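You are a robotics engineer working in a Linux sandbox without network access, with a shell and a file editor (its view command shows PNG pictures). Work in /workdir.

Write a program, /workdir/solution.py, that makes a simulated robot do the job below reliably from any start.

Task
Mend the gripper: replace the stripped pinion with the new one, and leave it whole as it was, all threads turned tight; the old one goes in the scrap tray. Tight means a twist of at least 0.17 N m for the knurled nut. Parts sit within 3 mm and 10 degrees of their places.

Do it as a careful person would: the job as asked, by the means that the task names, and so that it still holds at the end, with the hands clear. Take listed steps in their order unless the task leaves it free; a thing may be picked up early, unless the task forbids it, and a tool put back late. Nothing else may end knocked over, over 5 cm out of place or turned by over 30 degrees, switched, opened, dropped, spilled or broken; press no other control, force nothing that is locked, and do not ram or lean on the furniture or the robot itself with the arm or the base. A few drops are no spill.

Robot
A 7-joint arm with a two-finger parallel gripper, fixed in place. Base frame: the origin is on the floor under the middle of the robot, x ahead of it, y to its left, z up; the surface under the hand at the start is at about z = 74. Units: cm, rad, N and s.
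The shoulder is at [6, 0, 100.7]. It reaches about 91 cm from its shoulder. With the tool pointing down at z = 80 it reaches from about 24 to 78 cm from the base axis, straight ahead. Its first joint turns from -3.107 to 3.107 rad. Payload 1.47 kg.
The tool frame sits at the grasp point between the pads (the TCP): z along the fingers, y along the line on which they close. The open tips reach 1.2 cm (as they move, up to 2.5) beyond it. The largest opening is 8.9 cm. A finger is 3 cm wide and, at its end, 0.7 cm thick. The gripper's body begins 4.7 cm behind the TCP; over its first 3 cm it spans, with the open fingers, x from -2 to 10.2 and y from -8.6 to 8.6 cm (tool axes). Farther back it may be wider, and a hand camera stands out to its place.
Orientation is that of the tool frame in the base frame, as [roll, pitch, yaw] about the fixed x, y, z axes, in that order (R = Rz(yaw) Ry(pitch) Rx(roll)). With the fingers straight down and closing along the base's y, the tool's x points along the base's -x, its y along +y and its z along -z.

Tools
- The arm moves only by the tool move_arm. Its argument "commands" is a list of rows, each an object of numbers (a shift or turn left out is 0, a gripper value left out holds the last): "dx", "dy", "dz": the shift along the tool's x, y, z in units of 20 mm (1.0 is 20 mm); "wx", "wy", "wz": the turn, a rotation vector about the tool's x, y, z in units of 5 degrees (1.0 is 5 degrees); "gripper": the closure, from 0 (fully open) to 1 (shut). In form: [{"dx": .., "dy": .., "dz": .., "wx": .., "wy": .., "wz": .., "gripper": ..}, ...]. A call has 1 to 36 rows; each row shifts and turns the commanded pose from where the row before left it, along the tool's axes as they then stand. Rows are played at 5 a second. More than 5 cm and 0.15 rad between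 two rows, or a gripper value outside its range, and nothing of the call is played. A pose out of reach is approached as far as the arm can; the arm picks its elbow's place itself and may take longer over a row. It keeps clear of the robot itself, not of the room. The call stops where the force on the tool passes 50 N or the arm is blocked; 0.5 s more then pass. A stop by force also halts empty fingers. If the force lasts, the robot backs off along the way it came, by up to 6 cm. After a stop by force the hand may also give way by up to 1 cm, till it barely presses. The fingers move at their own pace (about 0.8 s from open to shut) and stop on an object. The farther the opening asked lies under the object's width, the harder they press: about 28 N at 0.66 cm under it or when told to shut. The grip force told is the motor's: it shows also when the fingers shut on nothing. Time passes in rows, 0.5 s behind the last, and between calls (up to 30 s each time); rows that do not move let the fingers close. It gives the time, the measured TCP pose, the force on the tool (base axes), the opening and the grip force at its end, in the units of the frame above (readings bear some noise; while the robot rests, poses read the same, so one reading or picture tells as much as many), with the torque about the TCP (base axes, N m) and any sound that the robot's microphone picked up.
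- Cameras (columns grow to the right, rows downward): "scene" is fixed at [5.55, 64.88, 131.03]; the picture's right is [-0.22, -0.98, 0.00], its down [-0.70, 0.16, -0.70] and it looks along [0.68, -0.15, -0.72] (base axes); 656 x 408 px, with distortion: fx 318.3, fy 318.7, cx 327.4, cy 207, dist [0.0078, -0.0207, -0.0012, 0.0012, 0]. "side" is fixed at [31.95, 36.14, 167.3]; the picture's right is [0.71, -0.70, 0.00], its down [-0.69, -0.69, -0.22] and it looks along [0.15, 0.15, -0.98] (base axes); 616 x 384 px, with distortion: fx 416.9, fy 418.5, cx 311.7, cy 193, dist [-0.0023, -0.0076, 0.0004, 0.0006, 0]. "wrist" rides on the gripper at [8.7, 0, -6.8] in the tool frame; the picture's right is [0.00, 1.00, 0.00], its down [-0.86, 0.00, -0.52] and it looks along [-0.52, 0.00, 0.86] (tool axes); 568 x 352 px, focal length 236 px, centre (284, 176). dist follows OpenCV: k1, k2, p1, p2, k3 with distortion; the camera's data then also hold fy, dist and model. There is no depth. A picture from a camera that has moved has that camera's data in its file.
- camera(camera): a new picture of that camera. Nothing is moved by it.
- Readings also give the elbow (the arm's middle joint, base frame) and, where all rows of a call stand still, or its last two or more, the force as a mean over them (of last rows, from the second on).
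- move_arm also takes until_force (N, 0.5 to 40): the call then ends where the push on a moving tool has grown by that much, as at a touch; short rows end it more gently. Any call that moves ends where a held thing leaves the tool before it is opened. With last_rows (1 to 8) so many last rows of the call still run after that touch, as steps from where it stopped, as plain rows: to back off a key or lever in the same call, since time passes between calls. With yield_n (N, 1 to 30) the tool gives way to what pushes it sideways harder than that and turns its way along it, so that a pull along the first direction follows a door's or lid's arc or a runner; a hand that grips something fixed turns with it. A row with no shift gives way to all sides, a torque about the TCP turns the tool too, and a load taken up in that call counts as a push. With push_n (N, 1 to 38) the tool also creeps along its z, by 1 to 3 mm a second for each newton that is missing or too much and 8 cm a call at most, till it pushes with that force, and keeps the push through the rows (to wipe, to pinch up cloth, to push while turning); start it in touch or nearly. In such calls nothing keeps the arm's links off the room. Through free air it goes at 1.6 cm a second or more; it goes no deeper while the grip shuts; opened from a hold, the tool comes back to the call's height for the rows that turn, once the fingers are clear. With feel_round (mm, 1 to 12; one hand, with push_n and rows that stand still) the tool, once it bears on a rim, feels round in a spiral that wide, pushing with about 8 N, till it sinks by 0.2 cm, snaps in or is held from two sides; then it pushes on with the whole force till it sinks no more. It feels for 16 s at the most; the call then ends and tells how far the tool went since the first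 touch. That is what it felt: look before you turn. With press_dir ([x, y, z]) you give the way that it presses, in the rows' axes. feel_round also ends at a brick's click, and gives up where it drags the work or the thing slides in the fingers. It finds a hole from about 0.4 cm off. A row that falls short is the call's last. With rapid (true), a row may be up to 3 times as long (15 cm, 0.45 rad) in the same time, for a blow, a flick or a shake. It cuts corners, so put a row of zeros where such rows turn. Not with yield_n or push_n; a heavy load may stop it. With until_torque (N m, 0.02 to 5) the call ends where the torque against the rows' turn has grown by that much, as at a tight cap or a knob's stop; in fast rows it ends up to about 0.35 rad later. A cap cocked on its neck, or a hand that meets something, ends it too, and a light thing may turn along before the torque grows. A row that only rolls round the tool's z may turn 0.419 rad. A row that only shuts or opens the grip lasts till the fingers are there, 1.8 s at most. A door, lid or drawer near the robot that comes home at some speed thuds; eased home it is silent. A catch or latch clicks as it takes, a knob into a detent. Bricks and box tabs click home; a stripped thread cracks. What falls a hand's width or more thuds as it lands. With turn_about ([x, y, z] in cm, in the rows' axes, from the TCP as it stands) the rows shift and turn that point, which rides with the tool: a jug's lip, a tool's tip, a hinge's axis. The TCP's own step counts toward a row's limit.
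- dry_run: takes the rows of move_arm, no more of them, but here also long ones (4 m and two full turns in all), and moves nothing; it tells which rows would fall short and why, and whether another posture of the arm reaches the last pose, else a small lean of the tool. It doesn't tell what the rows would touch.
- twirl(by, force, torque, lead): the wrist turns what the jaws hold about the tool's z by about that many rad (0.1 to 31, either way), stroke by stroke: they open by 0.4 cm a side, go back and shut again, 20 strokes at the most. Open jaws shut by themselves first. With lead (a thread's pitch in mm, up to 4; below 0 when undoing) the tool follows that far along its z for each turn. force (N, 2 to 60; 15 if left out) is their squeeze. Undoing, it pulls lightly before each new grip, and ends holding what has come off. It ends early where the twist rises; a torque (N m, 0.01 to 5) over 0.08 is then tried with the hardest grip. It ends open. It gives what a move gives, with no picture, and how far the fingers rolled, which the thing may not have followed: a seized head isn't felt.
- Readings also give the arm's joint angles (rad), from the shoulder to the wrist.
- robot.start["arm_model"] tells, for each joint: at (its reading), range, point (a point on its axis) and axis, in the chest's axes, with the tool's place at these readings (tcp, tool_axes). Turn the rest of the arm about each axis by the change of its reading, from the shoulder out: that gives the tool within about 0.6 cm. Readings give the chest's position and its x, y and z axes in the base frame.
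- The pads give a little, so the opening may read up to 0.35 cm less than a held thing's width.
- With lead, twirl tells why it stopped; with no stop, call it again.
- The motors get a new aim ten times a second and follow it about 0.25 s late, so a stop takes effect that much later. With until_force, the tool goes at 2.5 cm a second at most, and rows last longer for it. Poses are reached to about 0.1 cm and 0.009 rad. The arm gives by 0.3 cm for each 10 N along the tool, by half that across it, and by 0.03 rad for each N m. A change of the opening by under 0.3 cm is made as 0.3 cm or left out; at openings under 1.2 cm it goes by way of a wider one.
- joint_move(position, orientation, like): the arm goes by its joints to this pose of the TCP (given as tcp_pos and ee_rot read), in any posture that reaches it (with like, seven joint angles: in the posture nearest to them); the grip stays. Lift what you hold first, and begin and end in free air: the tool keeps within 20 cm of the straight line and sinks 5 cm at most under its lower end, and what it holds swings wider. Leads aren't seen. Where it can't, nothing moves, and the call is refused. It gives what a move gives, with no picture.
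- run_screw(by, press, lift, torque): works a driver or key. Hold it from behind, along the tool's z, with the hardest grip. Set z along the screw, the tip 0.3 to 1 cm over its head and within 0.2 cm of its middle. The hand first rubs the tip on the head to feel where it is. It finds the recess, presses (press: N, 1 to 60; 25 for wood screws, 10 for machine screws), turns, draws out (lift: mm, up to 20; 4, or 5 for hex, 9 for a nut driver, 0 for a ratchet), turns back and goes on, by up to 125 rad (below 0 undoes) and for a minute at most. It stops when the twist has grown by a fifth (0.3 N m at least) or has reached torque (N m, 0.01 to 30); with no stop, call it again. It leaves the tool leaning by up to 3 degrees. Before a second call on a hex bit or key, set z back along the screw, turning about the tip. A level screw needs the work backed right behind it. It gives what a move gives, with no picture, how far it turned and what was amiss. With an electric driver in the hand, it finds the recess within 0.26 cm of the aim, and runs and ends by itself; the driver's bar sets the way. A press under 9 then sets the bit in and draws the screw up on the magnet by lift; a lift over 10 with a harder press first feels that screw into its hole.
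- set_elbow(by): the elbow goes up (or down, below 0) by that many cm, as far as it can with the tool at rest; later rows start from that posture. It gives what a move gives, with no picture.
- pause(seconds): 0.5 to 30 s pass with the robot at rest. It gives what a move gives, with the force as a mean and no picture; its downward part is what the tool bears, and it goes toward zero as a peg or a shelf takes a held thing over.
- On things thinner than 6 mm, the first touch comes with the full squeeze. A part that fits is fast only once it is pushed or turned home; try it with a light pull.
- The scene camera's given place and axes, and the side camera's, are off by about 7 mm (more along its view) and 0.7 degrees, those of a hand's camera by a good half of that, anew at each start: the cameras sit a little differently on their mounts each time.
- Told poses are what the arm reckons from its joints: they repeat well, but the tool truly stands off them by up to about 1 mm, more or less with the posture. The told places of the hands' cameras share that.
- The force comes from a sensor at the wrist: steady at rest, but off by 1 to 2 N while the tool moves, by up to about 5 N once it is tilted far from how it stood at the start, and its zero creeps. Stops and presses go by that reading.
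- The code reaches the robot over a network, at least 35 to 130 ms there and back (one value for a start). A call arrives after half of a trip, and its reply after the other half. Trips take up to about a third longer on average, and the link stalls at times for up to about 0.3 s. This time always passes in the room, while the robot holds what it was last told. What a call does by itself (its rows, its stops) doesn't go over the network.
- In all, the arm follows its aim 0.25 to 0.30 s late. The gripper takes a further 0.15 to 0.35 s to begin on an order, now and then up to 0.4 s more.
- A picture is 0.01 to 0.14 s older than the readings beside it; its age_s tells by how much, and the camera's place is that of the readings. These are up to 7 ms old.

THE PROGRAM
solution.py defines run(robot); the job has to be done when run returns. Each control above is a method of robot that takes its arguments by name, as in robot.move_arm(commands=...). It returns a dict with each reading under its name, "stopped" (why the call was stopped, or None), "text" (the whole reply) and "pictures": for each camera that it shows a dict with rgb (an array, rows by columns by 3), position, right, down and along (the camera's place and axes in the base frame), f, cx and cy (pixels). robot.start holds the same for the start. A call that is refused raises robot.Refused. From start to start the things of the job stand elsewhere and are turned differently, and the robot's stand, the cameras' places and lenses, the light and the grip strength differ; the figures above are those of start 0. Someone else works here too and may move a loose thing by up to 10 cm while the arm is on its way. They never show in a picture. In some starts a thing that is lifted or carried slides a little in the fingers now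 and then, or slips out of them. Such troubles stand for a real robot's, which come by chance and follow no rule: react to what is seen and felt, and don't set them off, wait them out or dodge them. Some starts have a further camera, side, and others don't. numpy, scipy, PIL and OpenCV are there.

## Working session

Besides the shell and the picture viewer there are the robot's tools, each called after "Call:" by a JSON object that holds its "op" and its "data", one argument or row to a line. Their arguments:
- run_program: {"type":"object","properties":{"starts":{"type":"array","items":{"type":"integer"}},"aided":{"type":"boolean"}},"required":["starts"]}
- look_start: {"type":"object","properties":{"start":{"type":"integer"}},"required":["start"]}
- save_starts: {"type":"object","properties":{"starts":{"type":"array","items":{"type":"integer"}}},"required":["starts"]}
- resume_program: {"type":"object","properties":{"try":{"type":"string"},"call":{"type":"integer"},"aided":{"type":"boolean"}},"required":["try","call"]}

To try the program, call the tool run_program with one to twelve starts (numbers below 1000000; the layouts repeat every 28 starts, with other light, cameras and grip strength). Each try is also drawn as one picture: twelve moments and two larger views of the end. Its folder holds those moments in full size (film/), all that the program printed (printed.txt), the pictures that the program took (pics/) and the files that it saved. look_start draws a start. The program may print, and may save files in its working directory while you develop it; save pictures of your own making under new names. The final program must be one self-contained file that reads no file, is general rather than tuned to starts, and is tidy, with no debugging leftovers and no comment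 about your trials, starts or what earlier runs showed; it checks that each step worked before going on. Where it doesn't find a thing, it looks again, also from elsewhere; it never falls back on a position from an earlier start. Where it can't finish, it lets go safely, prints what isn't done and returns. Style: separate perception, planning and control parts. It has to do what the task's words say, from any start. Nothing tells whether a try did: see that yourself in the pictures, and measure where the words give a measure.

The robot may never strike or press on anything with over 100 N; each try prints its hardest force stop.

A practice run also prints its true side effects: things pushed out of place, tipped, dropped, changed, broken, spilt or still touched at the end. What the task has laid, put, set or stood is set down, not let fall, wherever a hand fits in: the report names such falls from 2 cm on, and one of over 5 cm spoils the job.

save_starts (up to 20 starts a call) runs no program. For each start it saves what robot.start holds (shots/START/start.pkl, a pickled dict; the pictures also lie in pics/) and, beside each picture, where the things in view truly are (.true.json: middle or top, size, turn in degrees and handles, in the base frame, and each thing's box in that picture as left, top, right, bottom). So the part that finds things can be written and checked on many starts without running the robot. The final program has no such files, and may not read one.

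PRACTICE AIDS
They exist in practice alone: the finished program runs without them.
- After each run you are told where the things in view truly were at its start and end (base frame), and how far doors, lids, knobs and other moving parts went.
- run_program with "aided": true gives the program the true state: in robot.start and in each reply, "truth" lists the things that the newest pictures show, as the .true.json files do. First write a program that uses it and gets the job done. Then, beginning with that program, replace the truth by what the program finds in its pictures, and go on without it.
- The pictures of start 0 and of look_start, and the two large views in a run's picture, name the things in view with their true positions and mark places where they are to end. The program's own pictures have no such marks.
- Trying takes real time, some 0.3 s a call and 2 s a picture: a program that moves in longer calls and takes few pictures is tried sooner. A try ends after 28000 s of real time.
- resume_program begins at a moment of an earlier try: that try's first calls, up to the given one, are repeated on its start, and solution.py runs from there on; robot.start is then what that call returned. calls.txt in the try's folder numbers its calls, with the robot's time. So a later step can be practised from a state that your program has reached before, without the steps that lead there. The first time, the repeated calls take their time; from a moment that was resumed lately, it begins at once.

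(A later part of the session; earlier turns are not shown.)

View /workdir/v/scene0.png

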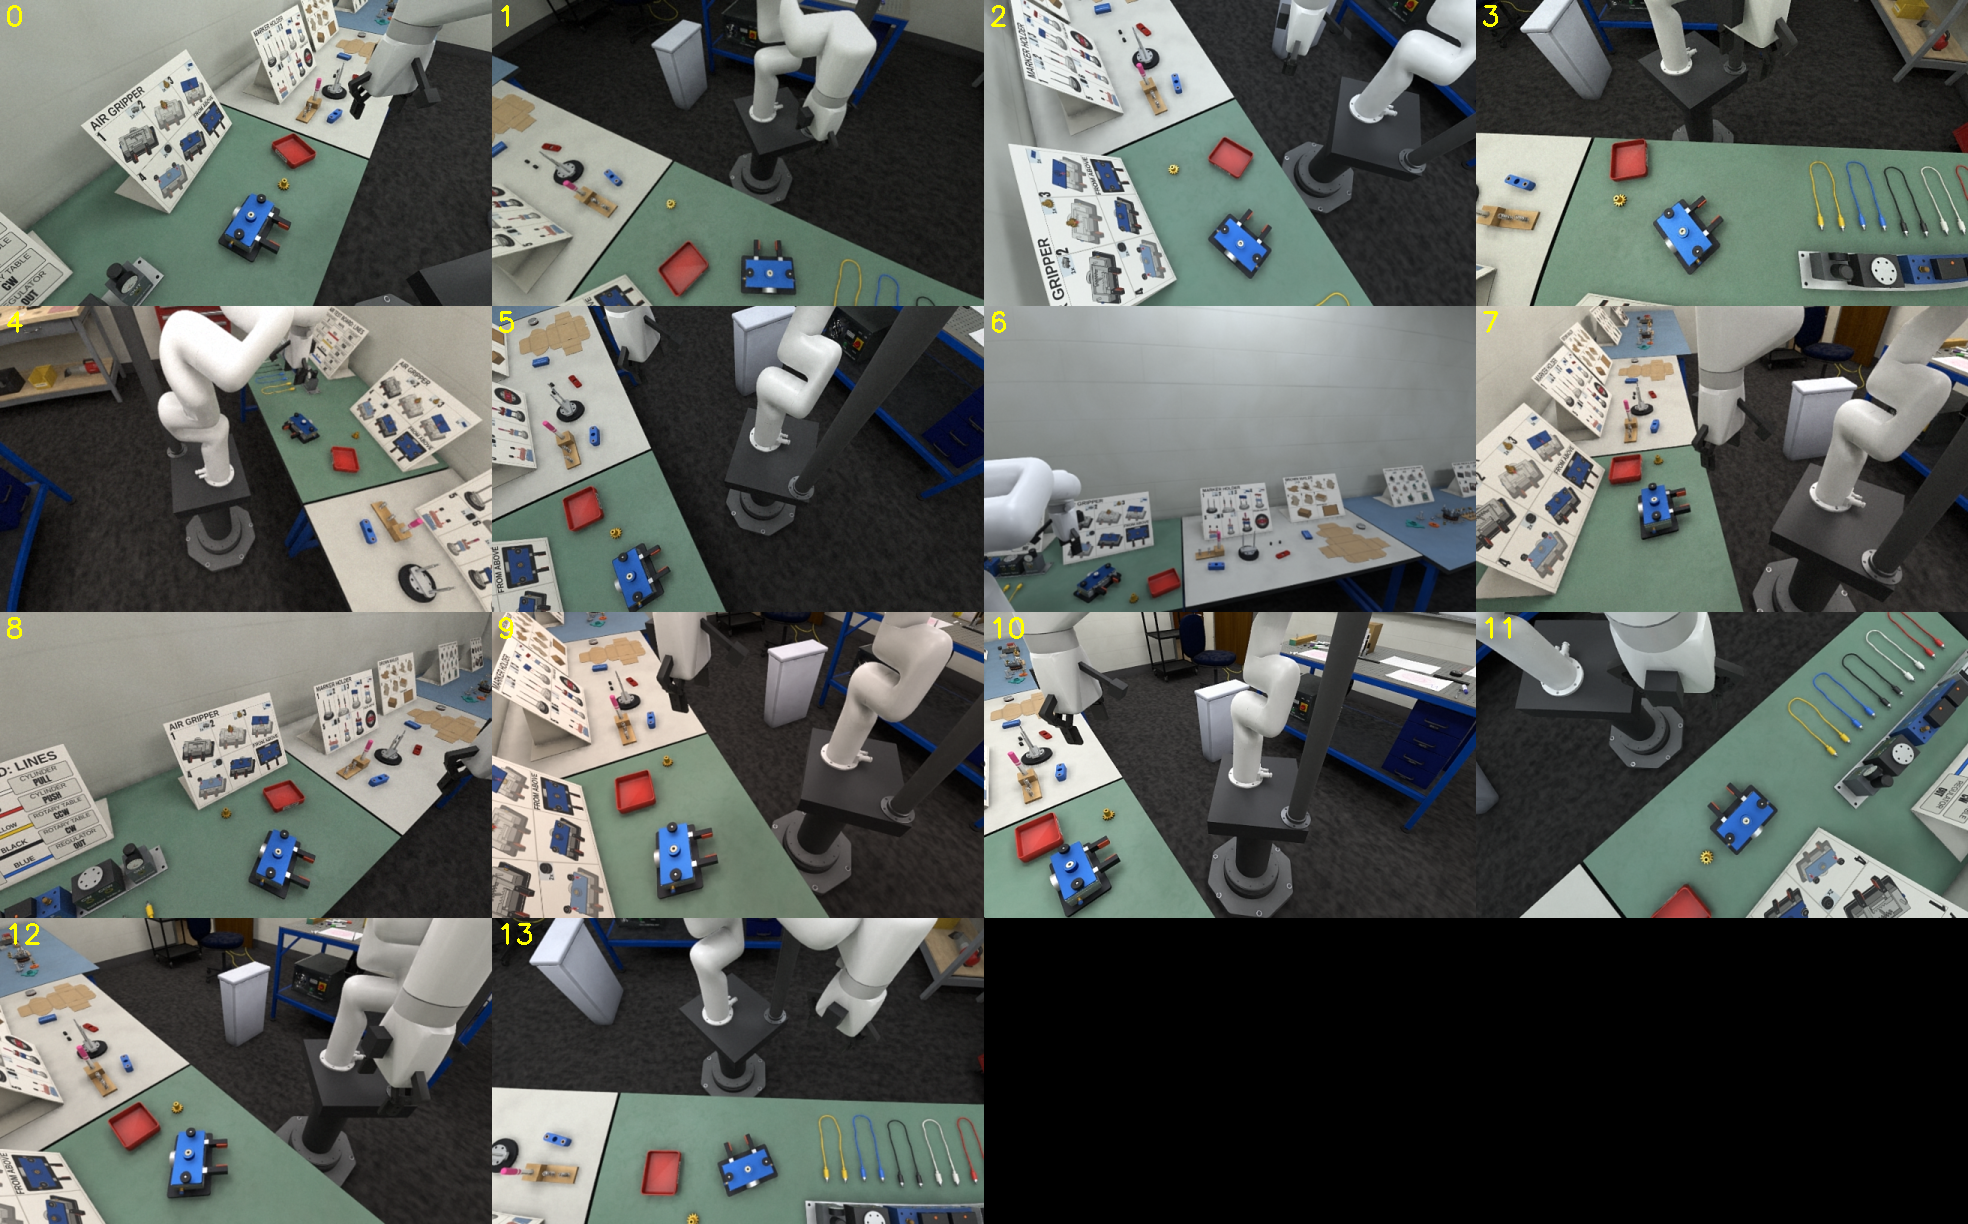

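View /workdir/v/side0.png

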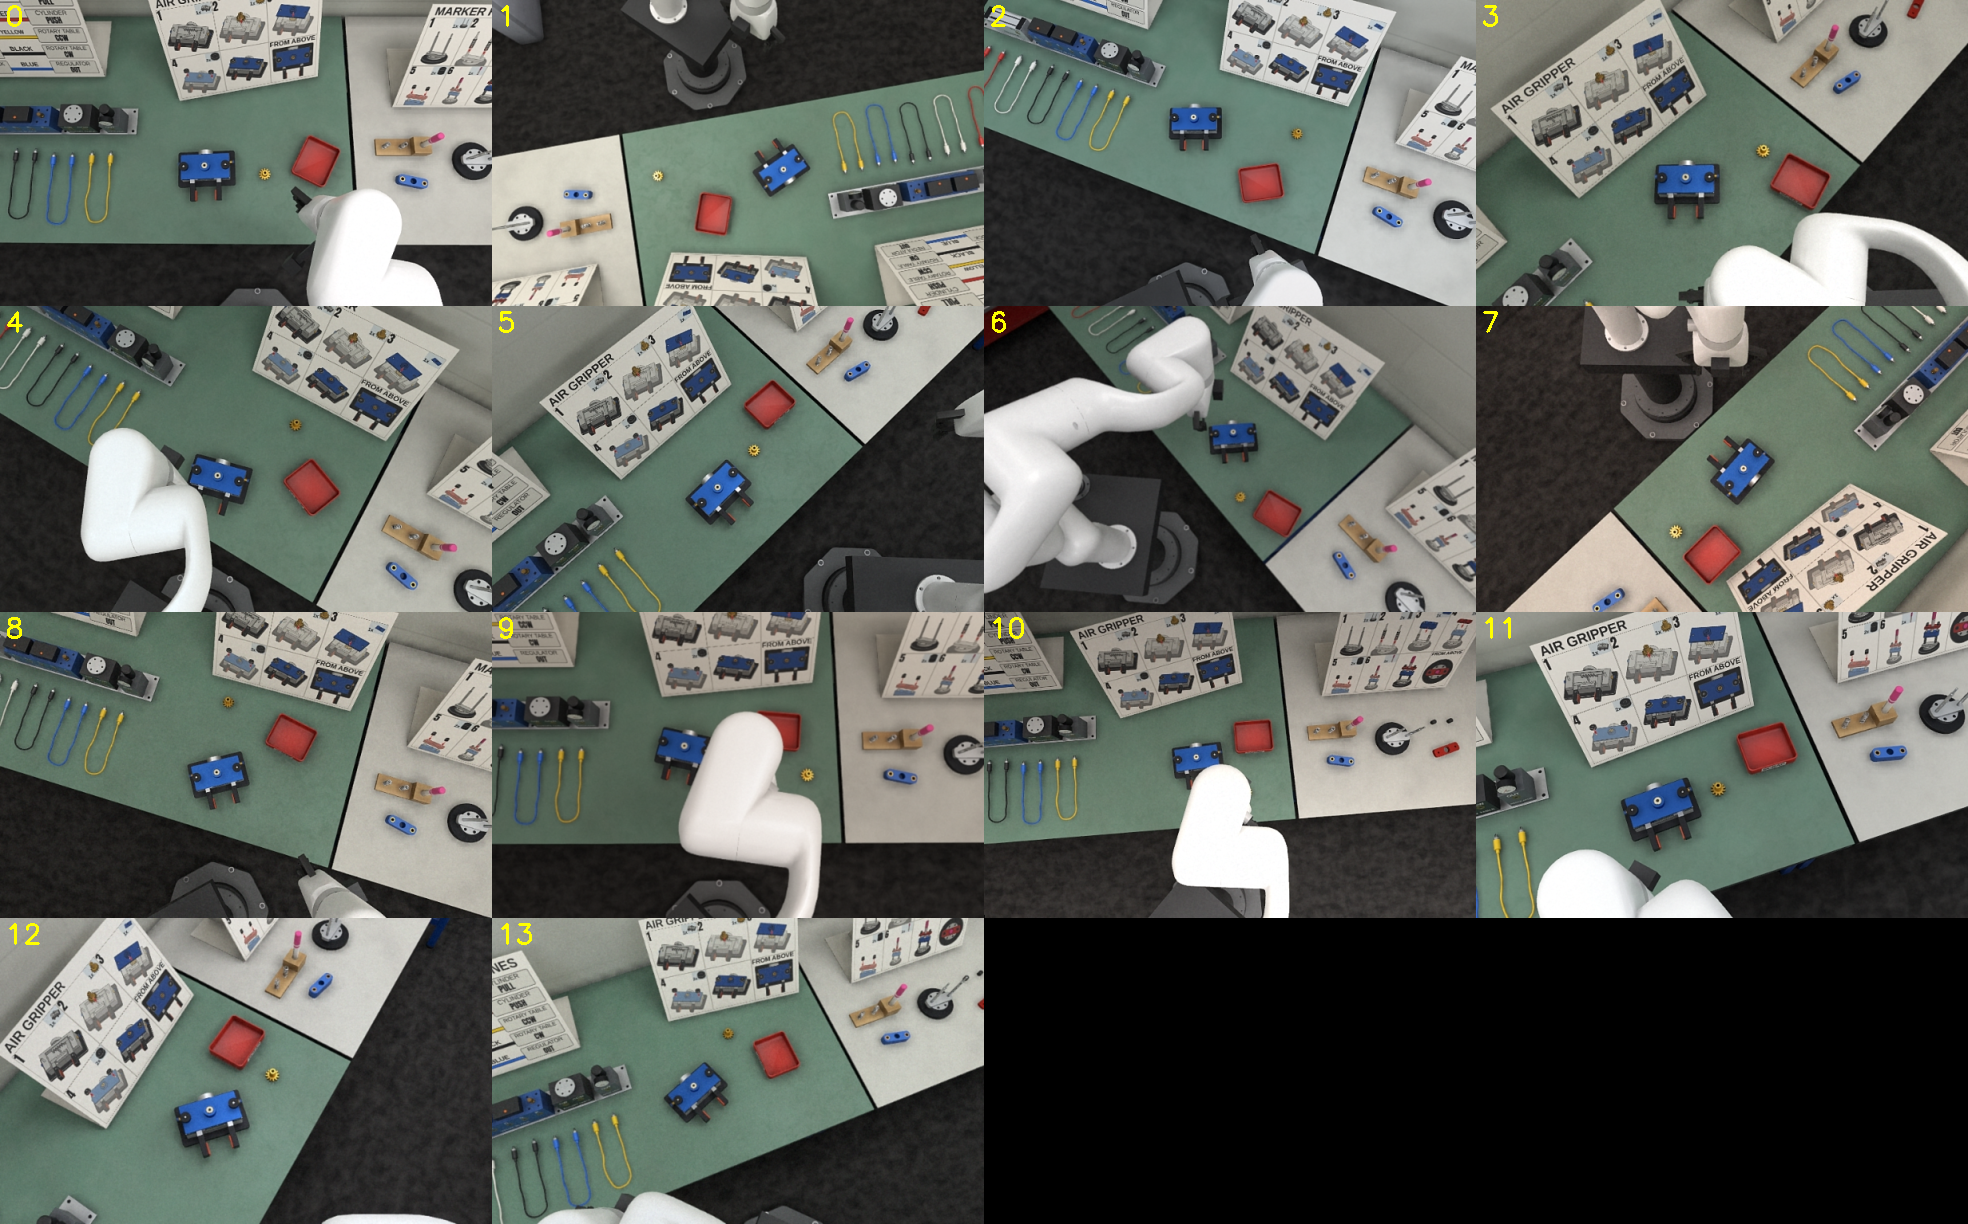

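View /workdir/v/wrist0.png

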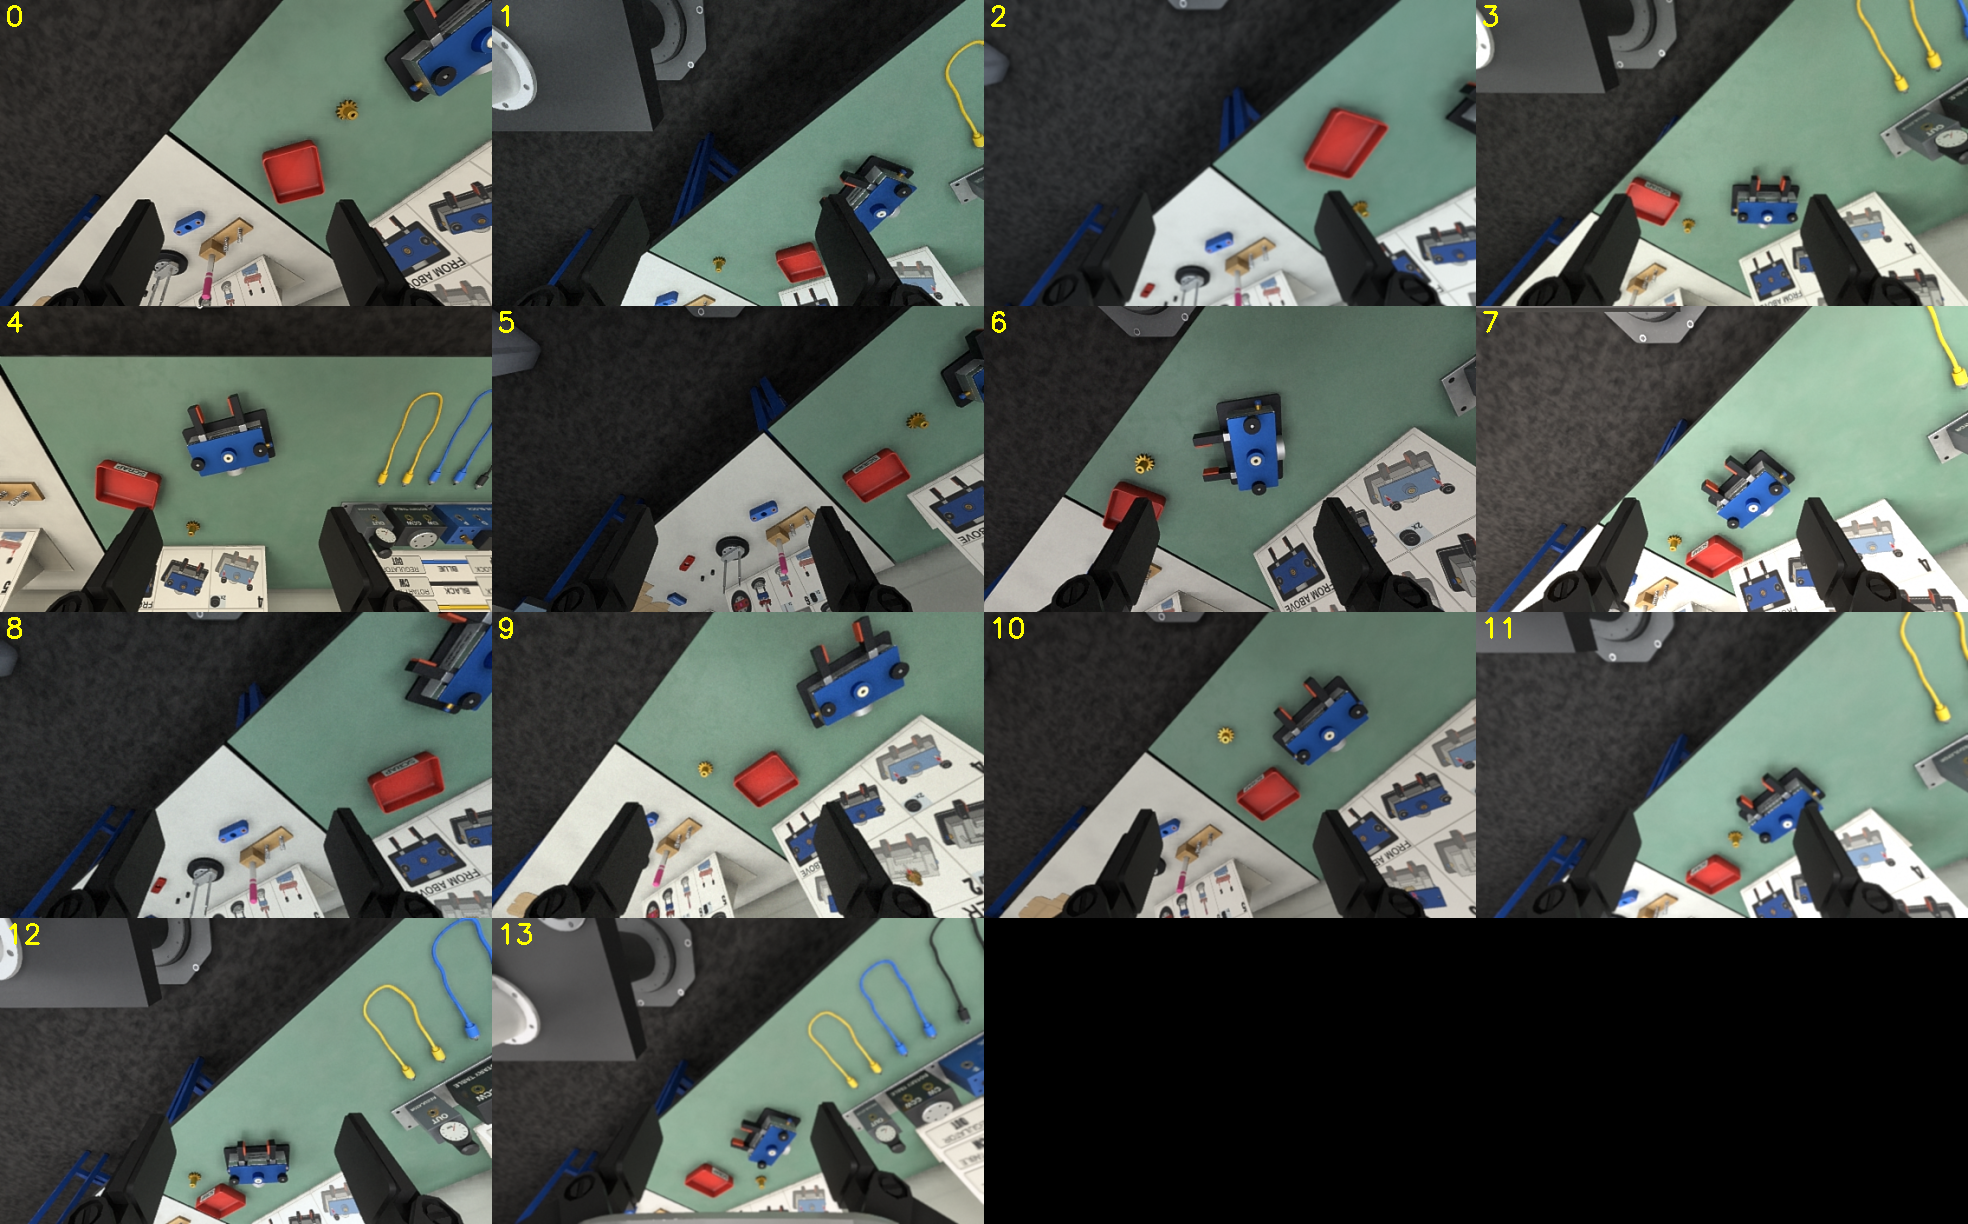

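```bash
cd /workdir; cat shots/1/pics/000_side.true.json; echo; cat shots/3/pics/000_side.true.json
```

```text
{"time_s": 0.0, "things": [{"name": "gripper body", "centre": [29.4, 60.5, 77.0], "size": [16.0, 14.2, 6.1], "yaw": -20.0, "tilt": 0, "foot_top_z": [74.0, 80.1], "box": [326, 173, 399, 247]}, {"name": "pinion", "centre": [54.2, 31.3, 75.5], "size": [3.4, 3.4, 3.0], "yaw": -119.0, "tilt": 0, "foot_top_z": [74.0, 77.0], "box": [201, 214, 215, 228]}, {"name": "gripper cover", "centre": [30.2, 62.5, 79.2], "size": [13.2, 6.8, 1.8], "yaw": -20.0, "tilt": 0, "foot_top_z": [78.3, 80.1], "box": [335, 186, 394, 240]}, {"name": "knurled nut", "centre": [24.9, 64.4, 79.4], "size": [2.4, 2.4, 1.5], "yaw": -20.0, "tilt": 0, "foot_top_z": [78.7, 80.2], "box": [378, 194, 389, 205]}, {"name": "knurled nut", "centre": [35.4, 60.5, 79.4], "size": [2.4, 2.4, 1.5], "yaw": -20.0, "tilt": 0, "foot_top_z": [78.7, 80.2], "box": [341, 220, 351, 231]}, {"name": "stripped pinion", "centre": [30.2, 62.5, 78.7], "size": [3.4, 3.4, 3.0], "yaw": -20.0, "tilt": 0, "foot_top_z": [77.2, 80.2], "box": [361, 209, 368, 216]}, {"name": "scrap tray", "top": [53.5, 52.7, 74.4], "size": [11.2, 9.2], "yaw": -154.0}]}
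{"time_s": 0.0, "things": [{"name": "gripper body", "centre": [40.4, 53.5, 77.0], "size": [16.0, 14.2, 6.1], "yaw": -91.0, "tilt": 0, "foot_top_z": [74.0, 80.1], "box": [223, 201, 305, 275]}, {"name": "pinion", "centre": [50.7, 34.3, 75.5], "size": [3.4, 3.4, 3.0], "yaw": -67.0, "tilt": 0, "foot_top_z": [74.0, 77.0], "box": [350, 181, 367, 199]}, {"name": "gripper cover", "centre": [42.5, 53.5, 79.2], "size": [13.2, 6.8, 1.8], "yaw": -91.0, "tilt": 0, "foot_top_z": [78.3, 80.1], "box": [227, 207, 298, 242]}, {"name": "knurled nut", "centre": [42.6, 59.1, 79.4], "size": [2.4, 2.4, 1.5], "yaw": -91.0, "tilt": 0, "foot_top_z": [78.7, 80.2], "box": [226, 216, 240, 230]}, {"name": "knurled nut", "centre": [42.4, 47.9, 79.4], "size": [2.4, 2.4, 1.5], "yaw": -91.0, "tilt": 0, "foot_top_z": [78.7, 80.2], "box": [285, 215, 299, 229]}, {"name": "stripped pinion", "centre": [42.5, 53.5, 78.7], "size": [3.4, 3.4, 3.0], "yaw": -91.0, "tilt": 0, "foot_top_z": [77.2, 80.2], "box": [258, 218, 267, 227]}, {"name": "scrap tray", "top": [42.1, 25.7, 74.4], "size": [11.2, 9.2], "yaw": -122.0}, {"name": "yellow air line", "centre": [5.1, 69.5, 74.3], "corners": [[-0.8, 66.0, 74.2], [2.2, 63.3, 74.2], [13.0, 73.5, 74.6], [9.2, 77.4, 74.6]], "top_z": 74.6}, {"name": "scrap tray", "centre": [42.1, 25.7, 75.4], "size": [12.0, 10.0, 2.8], "yaw": -122.0, "tilt": 0, "foot_top_z": [74.0, 76.8], "box": [368, 192, 444, 264]}, {"name": "yellow plug", "centre": [14.5, 75.0, 74.6], "size": [1.3, 1.3, 4.5], "yaw": -45.0, "tilt": 90, "foot_top_z": [74.0, 75.3], "box": [134, 375, 151, 390]}]}
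```

```bash
cd /workdir; mkdir -p dev; cat > dev/lib0.py <<'EOF'
import numpy as np, cv2, pickle
from scipy.spatial.transform import Rotation as Rot

def rot_of(rpy): return Rot.from_euler('xyz', rpy).as_matrix()
def down(yaw, lean=0.0):
    """tool z down, tool x along base heading yaw; lean about tool y"""
    c, s = np.cos(yaw), np.sin(yaw)
    R = np.array([[c, s, 0], [s, -c, 0], [0, 0, -1.0]])
    return R @ Rot.from_rotvec([0, lean, 0]).as_matrix()

class Arm:
    def __init__(s, robot):
        s.r = robot; s.log = []; s.take(robot.start); s.n = 0
    def take(s, rep):
        s.last = rep
        if 'tcp_pos' in rep:
            s.p = np.array(rep['tcp_pos'], float); s.R = rot_of(rep['ee_rot'])
        return rep
    def rows(s, p, R, step=4.0, turn=0.13, grip=None):
        p = np.asarray(p, float)
        rv = Rot.from_matrix(s.R.T @ R).as_rotvec()
        n = int(max(1, np.ceil(np.linalg.norm(p - s.p) / step), np.ceil(np.linalg.norm(rv) / turn)))
        out = []
        for i in range(n):
            Ri = s.R @ Rot.from_rotvec(rv * i / n).as_matrix()
            d = Ri.T @ (p - s.p) / n / 2.0; w = np.degrees(rv / n) / 5
            row = dict(dx=d[0], dy=d[1], dz=d[2], wx=w[0], wy=w[1], wz=w[2])
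            if grip is not None: row['gripper'] = grip
            out.append({k: float(v) for k, v in row.items()})
        return out
    def go(s, p, R=None, step=4.0, turn=0.13, grip=None, **kw):
        R = s.R if R is None else R
        while True:
            rows = s.rows(p, R, step, turn, grip)
            rep = s.take(s.r.move_arm(commands=rows[:36], **kw))
            if len(rows) <= 36 or rep['stopped']: break
        print('go', np.round(p, 2), '->', rep['tcp_pos'], rep['ee_rot'], 'F', rep['contact_force'], 'T', rep['torque'], 'w', rep['gripper_width'], rep['grasp_force'], 't', rep['clock'], rep['stopped'], list(rep.get('pictures', {})))
        return rep
    def grip(s, g, n=1):
        rep = s.take(s.r.move_arm(commands=[dict(gripper=float(g))] * n))
        print('grip', g, rep['tcp_pos'], 'F', rep['contact_force'], 'w', rep['gripper_width'], rep['grasp_force'], 't', rep['clock'], rep['stopped'])
        return rep
    def snap(s, name, cam='wrist'):
        rep = s.r.camera(camera=cam)
        pic = dict(rep['pictures'][cam]); pic['tcp'] = s.p.copy(); pic['R'] = s.R.copy(); pic['truth'] = rep.get('truth'); pic['width'] = s.last['gripper_width']
        pickle.dump(pic, open(f'x_{name}.pkl', 'wb'))
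        return rep
def truth(rep, name):
    return [t for t in rep['truth'] if t['name'] == name and 'centre' in t]
EOF
cat > dev/e1.py <<'EOF'
def run(robot):
    a = Arm(robot)
    print(robot.start['truth'])
    cov = truth(robot.start, 'gripper cover')[0]; c = np.array(cov['centre']); yaw = np.radians(cov['yaw'])
    pin = np.array(truth(robot.start, 'pinion')[0]['centre'])
    h = yaw - np.pi / 2
    rep = a.go([c[0], c[1], 100], down(h)); print(rep['text']); print([k for k in rep])
    rep = a.snap('a0'); print(rep['text']); print([k for k in rep])
    a.go([c[0], c[1], 90], down(h)); a.snap('a1')
    a.go([c[0], c[1], 84], down(h)); a.snap('a2')
    u = np.array([np.cos(h), np.sin(h), 0])
    # camera straight down
    R = down(h, 0.54); print(R)
    a.go(np.array([c[0], c[1], 92]) - 11 * u, R); a.snap('a3')
    a.go([c[0], c[1], 92], down(h))
    a.go([c[0], c[1], 85], down(h + 1.2)); a.snap('a4')
    a.go([c[0], c[1], 85], down(h)); 
    a.go([c[0], c[1], 85], down(h - 1.2)); a.snap('a5')
    a.go([c[0], c[1], 92], down(h))
    a.go([pin[0], pin[1], 88], down(h)); a.snap('p0')
    a.go([pin[0], pin[1], 80], down(h)); a.snap('p1')
    a.go([pin[0], pin[1], 95], down(h)); 
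    a.go([48, 55, 96], down(h, -0.3)); a.snap('c0')
EOF
cat dev/lib0.py dev/e1.py > solution.py
```

```text
(no output)
```

Call:
{"op": "run_program", "data": {
  "starts": [0],
  "aided": true
}}

```text
start 0: the program ran to its end; ended at 25 s after 22 calls; force stops 0; side effects: none; picture: runs/003_start0/film.png
truly, at the start (base frame, cm): gripper body middle [34.1, 55.3, 77.0], turned -42.0 degrees; pinion middle [46.0, 44.3, 75.5], turned -44.0 degrees; gripper cover middle [35.5, 56.8, 79.2], turned -42.0 degrees; knurled nut middle [31.4, 60.6, 79.4], turned -42.0 degrees; knurled nut middle [39.6, 53.1, 79.4], turned -42.0 degrees; stripped pinion middle [35.5, 56.8, 78.7], turned -42.0 degrees; scrap tray top [58.6, 36.7, 74.4], turned -162.0 degrees; scrap tray middle [58.6, 36.7, 75.4], turned -162.0 degrees; coil spring middle [75.7, 25.9, 76.7], turned -45.0 degrees; blue carriage middle [73.4, 14.0, 75.2], turned -57.0 degrees; coil spring middle [79.1, 22.5, 76.7], turned -45.0 degrees
truly, at the end (base frame, cm): gripper body middle [34.1, 55.3, 77.0], turned -42.0 degrees; pinion middle [46.0, 44.3, 75.5], turned -44.0 degrees; gripper cover middle [35.5, 56.8, 79.2], turned -42.0 degrees; knurled nut middle [31.4, 60.6, 79.4], turned -42.0 degrees; knurled nut middle [39.6, 53.1, 79.4], turned -42.0 degrees; stripped pinion middle [35.5, 56.8, 78.7], turned -42.0 degrees; scrap tray top [58.6, 36.7, 74.4], turned -162.0 degrees; gripper leaflet middle [66.6, 73.7, 87.3], turned -34.0 degrees; scrap tray middle [58.6, 36.7, 75.4], turned -162.0 degrees; yellow plug middle [18.0, 78.6, 74.6], turned -45.0 degrees; coil spring middle [75.7, 25.9, 76.7], turned -45.0 degrees
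6] F [0.9, -0.2, 0.2] T [0.02, 0.1, 0.0] w 8.87 0.1 t 2.2 None []
clock: 2.2
tcp_pos: [35.64, 56.72, 100.08]
ee_rot: [3.14, 0.0, -2.306]
contact_force: [0.9, -0.2, 0.2]
torque: [0.02, 0.1, 0.0]
gripper_width: 8.87
grasp_force: 0.1
joint angles: [0.925, 0.641, 0.278, 1.068, -0.164, 1.452, -2.81]
elbow: [17.8, 18.11, 121.19]
joints allow a turn about the tool's z of: [6.283, -0.349]
chest position: [-0.01, -0.02, 100.7]
chest axes: [[1.0, 0.0001, -0.0001], [-0.0001, 1.0, 0.0002], [0.0001, -0.0002, 1.0]]
['stopped', 'text', 'clock', 'tcp_pos', 'ee_rot', 'contact_force', 'torque', 'gripper_width', 'grasp_force', 'joint angles', 'elbow', "joints allow a turn about the tool's z of", 'chest position', 'chest axes', 'truth', 'pictures']
taken
['stopped', 'text', 'taken', 'truth', 'pictures']
go [35.5 56.8 90. ] -> [35.37, 56.89, 90.05] [3.14, 0.0, -2.306] F [0.1, -0.1, 0.1] T [0.03, 0.02, 0.0] w 8.87 0.1 t 3.5 None []
go [35.5 56.8 84. ] -> [35.56, 56.74, 83.9] [-3.135, 0.0, -2.297] F [0.4, 0.1, 0.3] T [-0.02, 0.05, 0.0] w 8.87 0.1 t 4.6 None []
[[-0.57391913 -0.74314483 -0.34402413]
 [-0.63740177  0.66913061 -0.3820775 ]
 [ 0.51413599  0.         -0.85770868]]
go [42.86 64.97 92.  ] -> [37.78, 59.31, 86.39] [3.141, -0.166, -2.3] F [0.0, 0.2, -0.3] T [-0.04, 0.02, 0.02] w 8.87 0.1 t 5.9 None []
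go [35.5 56.8 92. ] -> [35.48, 56.78, 91.87] [3.14, -0.002, -2.309] F [0.1, 0.3, 0.0] T [-0.04, 0.01, 0.0] w 8.87 0.1 t 7.9 None []
go [35.5 56.8 85. ] -> [35.36, 56.8, 87.75] [-3.136, -0.004, -1.567] F [0.3, 0.4, 0.2] T [-0.06, 0.04, 0.0] w 8.87 0.1 t 10.8 None []
go [35.5 56.8 85. ] -> [35.58, 56.75, 85.06] [3.136, 0.003, -2.304] F [-0.2, 0.1, 0.0] T [-0.03, -0.04, 0.0] w 8.87 0.0 t 13.5 None []
go [35.5 56.8 85. ] -> [35.47, 56.82, 84.94] [-3.138, 0.0, 2.777] F [0.0, 0.2, -0.1] T [-0.03, 0.01, 0.0] w 8.87 0.0 t 16.1 None []
go [35.5 56.8 92. ] -> [35.56, 56.83, 91.98] [3.138, 0.0, -2.304] F [0.3, 0.3, -0.3] T [-0.04, 0.05, -0.01] w 8.87 0.1 t 18.8 None []
go [46.  44.3 88. ] -> [45.98, 44.31, 88.1] [3.138, 0.002, -2.3] F [0.0, -0.1, -0.1] T [0.0, 0.0, -0.01] w 8.87 0.1 t 20.5 None []
go [46.  44.3 80. ] -> [46.05, 44.34, 80.02] [-3.138, -0.004, -2.302] F [0.1, 0.5, 0.0] T [-0.08, 0.02, 0.0] w 8.87 0.1 t 21.8 None []
go [46.  44.3 95. ] -> [45.9, 44.26, 94.95] [3.142, 0.0, -2.304] F [0.4, 0.2, -0.1] T [-0.04, 0.05, 0.0] w 8.87 0.0 t 23.2 None []
go [48 55 96] -> [48.08, 55.0, 96.0] [-3.137, 0.299, -2.306] F [-0.5, 0.1, 0.1] T [0.0, -0.07, -0.03] w 8.87 0.0 t 24.7 None []
```

```bash
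cd /workdir; ls -R runs | head -60; head -c 3500 runs/003_start0/printed.txt; cat runs/003_start0/calls.txt; cat > dev/mont.py <<'EOF'
import sys, pickle, cv2, numpy as np, glob, os
def load(f):
    if f.endswith('.pkl'): return pickle.load(open(f,'rb'))['rgb'][:,:,::-1].copy()
    return cv2.imread(f)
def mont(files, out, cols=2, scale=1.7, crop=None):
    ims=[]
    for f in files:
        im=load(f)
        if crop: im=im[crop[1]:crop[3],crop[0]:crop[2]]
        im=cv2.resize(im,None,fx=scale,fy=scale,interpolation=cv2.INTER_CUBIC)
        if ims and im.shape!=ims[0].shape: im=cv2.resize(im,ims[0].shape[1::-1])
        cv2.putText(im,os.path.basename(f)[:-4],(5,20),0,0.6,(0,255,255),2); ims.append(im)
    while len(ims)%cols: ims.append(np.zeros_like(ims[0]))
    cv2.imwrite(out,np.vstack([np.hstack(ims[i:i+cols]) for i in range(0,len(ims),cols)]))
if __name__=='__main__':
    crop=None if sys.argv[4]=='-' else tuple(map(int,sys.argv[4].split(',')))
    mont(sys.argv[5:],sys.argv[1],int(sys.argv[2]),float(sys.argv[3]),crop)
EOF
```

```text
runs:
003_start0

runs/003_start0:
calls.txt
film
film.png
pics
printed.txt
solution.py
x_a0.pkl
x_a1.pkl
x_a2.pkl
x_a3.pkl
x_a4.pkl
x_a5.pkl
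x_c0.pkl
x_p0.pkl
x_p1.pkl

runs/003_start0/film:
00_0s.png
01_0s.png
02_6s.png
03_6s.png
04_13s.png
05_13s.png
06_19s.png
07_19s.png
08_25s.png
09_25s.png
10_25s.png
11_25s.png

runs/003_start0/pics:
000_scene.json
000_scene.png
000_side.json
000_side.png
000_wrist.json
000_wrist.png
002_wrist.json
002_wrist.png
004_wrist.json
004_wrist.png
006_wrist.json
006_wrist.png
009_wrist.json
009_wrist.png
012_wrist.json
012_wrist.png
016_wrist.json
016_wrist.png
020_wrist.json
020_wrist.png
022_wrist.json
022_wrist.png
026_wrist.json
026_wrist.png
[{'name': 'gripper body', 'centre': [34.1, 55.3, 77.0], 'size': [16.0, 14.2, 6.1], 'yaw': -42.0, 'tilt': 0, 'foot_top_z': [74.0, 80.1]}, {'name': 'pinion', 'centre': [46.0, 44.3, 75.5], 'size': [3.4, 3.4, 3.0], 'yaw': -44.0, 'tilt': 0, 'foot_top_z': [74.0, 77.0]}, {'name': 'gripper cover', 'centre': [35.5, 56.8, 79.2], 'size': [13.2, 6.8, 1.8], 'yaw': -42.0, 'tilt': 0, 'foot_top_z': [78.3, 80.1]}, {'name': 'knurled nut', 'centre': [31.4, 60.6, 79.4], 'size': [2.4, 2.4, 1.5], 'yaw': -42.0, 'tilt': 0, 'foot_top_z': [78.7, 80.2]}, {'name': 'knurled nut', 'centre': [39.6, 53.1, 79.4], 'size': [2.4, 2.4, 1.5], 'yaw': -42.0, 'tilt': 0, 'foot_top_z': [78.7, 80.2]}, {'name': 'stripped pinion', 'centre': [35.5, 56.8, 78.7], 'size': [3.4, 3.4, 3.0], 'yaw': -42.0, 'tilt': 0, 'foot_top_z': [77.2, 80.2]}, {'name': 'scrap tray', 'top': [58.6, 36.7, 74.4], 'size': [11.2, 9.2], 'yaw': -162.0}, {'name': 'scrap tray', 'centre': [58.6, 36.7, 75.4], 'size': [12.0, 10.0, 2.8], 'yaw': -162.0, 'tilt': 0, 'foot_top_z': [74.0, 76.8]}, {'name': 'coil spring', 'centre': [75.7, 25.9, 76.7], 'size': [1.3, 1.2, 3.6], 'yaw': -45.0, 'tilt': 0, 'foot_top_z': [74.9, 78.5]}, {'name': 'blue carriage', 'centre': [73.4, 14.0, 75.2], 'size': [8.0, 2.6, 2.4], 'yaw': -57.0,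 'tilt': 0, 'foot_top_z': [74.0, 76.4]}, {'name': 'coil spring', 'centre': [79.1, 22.5, 76.7], 'size': [1.3, 1.2, 3.6], 'yaw': -45.0, 'tilt': 0, 'foot_top_z': [74.9, 78.5]}]
go [ 35.5  56.8 100. ] -> [35.64, 56.72, 100.08] [3.14, 0.0, -2.306] F [0.9, -0.2, 0.2] T [0.02, 0.1, 0.0] w 8.87 0.1 t 2.2 None []
clock: 2.2
tcp_pos: [35.64, 56.72, 100.08]
ee_rot: [3.14, 0.0, -2.306]
contact_force: [0.9, -0.2, 0.2]
torque: [0.02, 0.1, 0.0]
gripper_width: 8.87
grasp_force: 0.1
joint angles: [0.925, 0.641, 0.278, 1.068, -0.164, 1.452, -2.81]
elbow: [17.8, 18.11, 121.19]
joints allow a turn about the tool's z of: [6.283, -0.349]
chest position: [-0.01, -0.02, 100.7]
chest axes: [[1.0, 0.0001, -0.0001], [-0.0001, 1.0, 0.0002], [0.0001, -0.0002, 1.0]]
['stopped', 'text', 'clock', 'tcp_pos', 'ee_rot', 'contact_force', 'torque', 'gripper_width', 'grasp_force', 'joint angles', 'elbow', "joints allow a turn about the tool's z of", 'chest position', 'chest axes', 'truth', 'pictures']
taken
['stopped', 'text', 'taken', 'truth', 'pictures']
go [35.5 56.8 90. ] -> [35.37, 56.89, 90.05] [3.14, 0.0, -2.306] F [0.1, -0.1, 0.1] T [0.03, 0.02, 0.0] w 8.87 0.1 t 3.5 None []
go [35.5 56.8 84. ] -> [35.56, 56.74, 83.9] [-3.135, 0.0, -2.297] F [0.4, 0.1, 0.3] T [-0.02, 0.05, 0.0] w 8.87 0.1 t 4.6 None []
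[[-0.57391913 -0.74314483 -0.34402413]
 [-0.63740177  0.66913061 -0.3820775 ]
 [ 0.51413599  0.         -0.85770868]]
go [42.86 64.97 92.  ] -> [37.78, 59.31, 86.39] [3.141, -0.166, -2.3] F [0.0, 0.2, -0.3] T [-0.04, 0.02, 0.02] w 8.87 0.1 t 5.9 None []
go [35.5 56.8 92. ] -> [35.48, 56.78, 91.87] [3.14, -0.002, -2.309] F [0.1, 0.3, 0.0] T [-0.04, 0.01, 0.0] w 8.87 0.1 t 7.9 None []
go [35.5 56.8 85. ] -> [35.36, 56.8, 87.75] [-3.136, -0.004, -1.567] F [0.3, 0.4, 0.2] T [-0.06, 0.04, 0.0] w 8.87 0.1 t 10.8 None []
go [35.5 56.8 85. ] -> [35.58, 56.75, 85.06] [3.136, 0.003, -2.304] F [-0.2, 0.1, 0.0] T [-0.03, -0.04, 0.0] w 8.87 0.0 t 13.5 None []
go [35.5 56.8 85. ] -> [35.47, 56.82, 84.94] [-3.138, 0.0, 2.777] F [0.0, 0.2, -0.1] T [-0.03, 0.01, 0.0] w 8.87 0.0 t 16.1 None []
go [35.5 56.8 92. ] -> [35.56, 56.83, 91.98] [3.138, 0.0, -2.304] F [0.3, 0.3, -0.3] T [-0.04, 0.05, -0.01] w 8.87 0.1 t 18.8 None []
go [46.  44.3 88. ] -> [45.98, 41 2.2 s move_arm
2 2.3 s camera
3 3.5 s move_arm
4 3.5 s camera
5 4.6 s move_arm
6 4.6 s camera
7 5.9 s move_arm
8 6.0 s camera
9 7.9 s move_arm
10 10.8 s move_arm
11 10.8 s camera
12 13.5 s move_arm
13 16.1 s move_arm
14 16.2 s camera
15 18.8 s move_arm
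16 20.5 s move_arm
17 20.5 s camera
18 21.8 s move_arm
19 21.8 s camera
20 23.2 s move_arm
21 24.7 s move_arm
22 24.8 s camera
```

```bash
cd /workdir; python3 dev/mont.py v/m.png 2 1.7 - runs/003_start0/x_{a1,a2,a4,a5,p1,c0}.pkl
```

```text
(no output)
```

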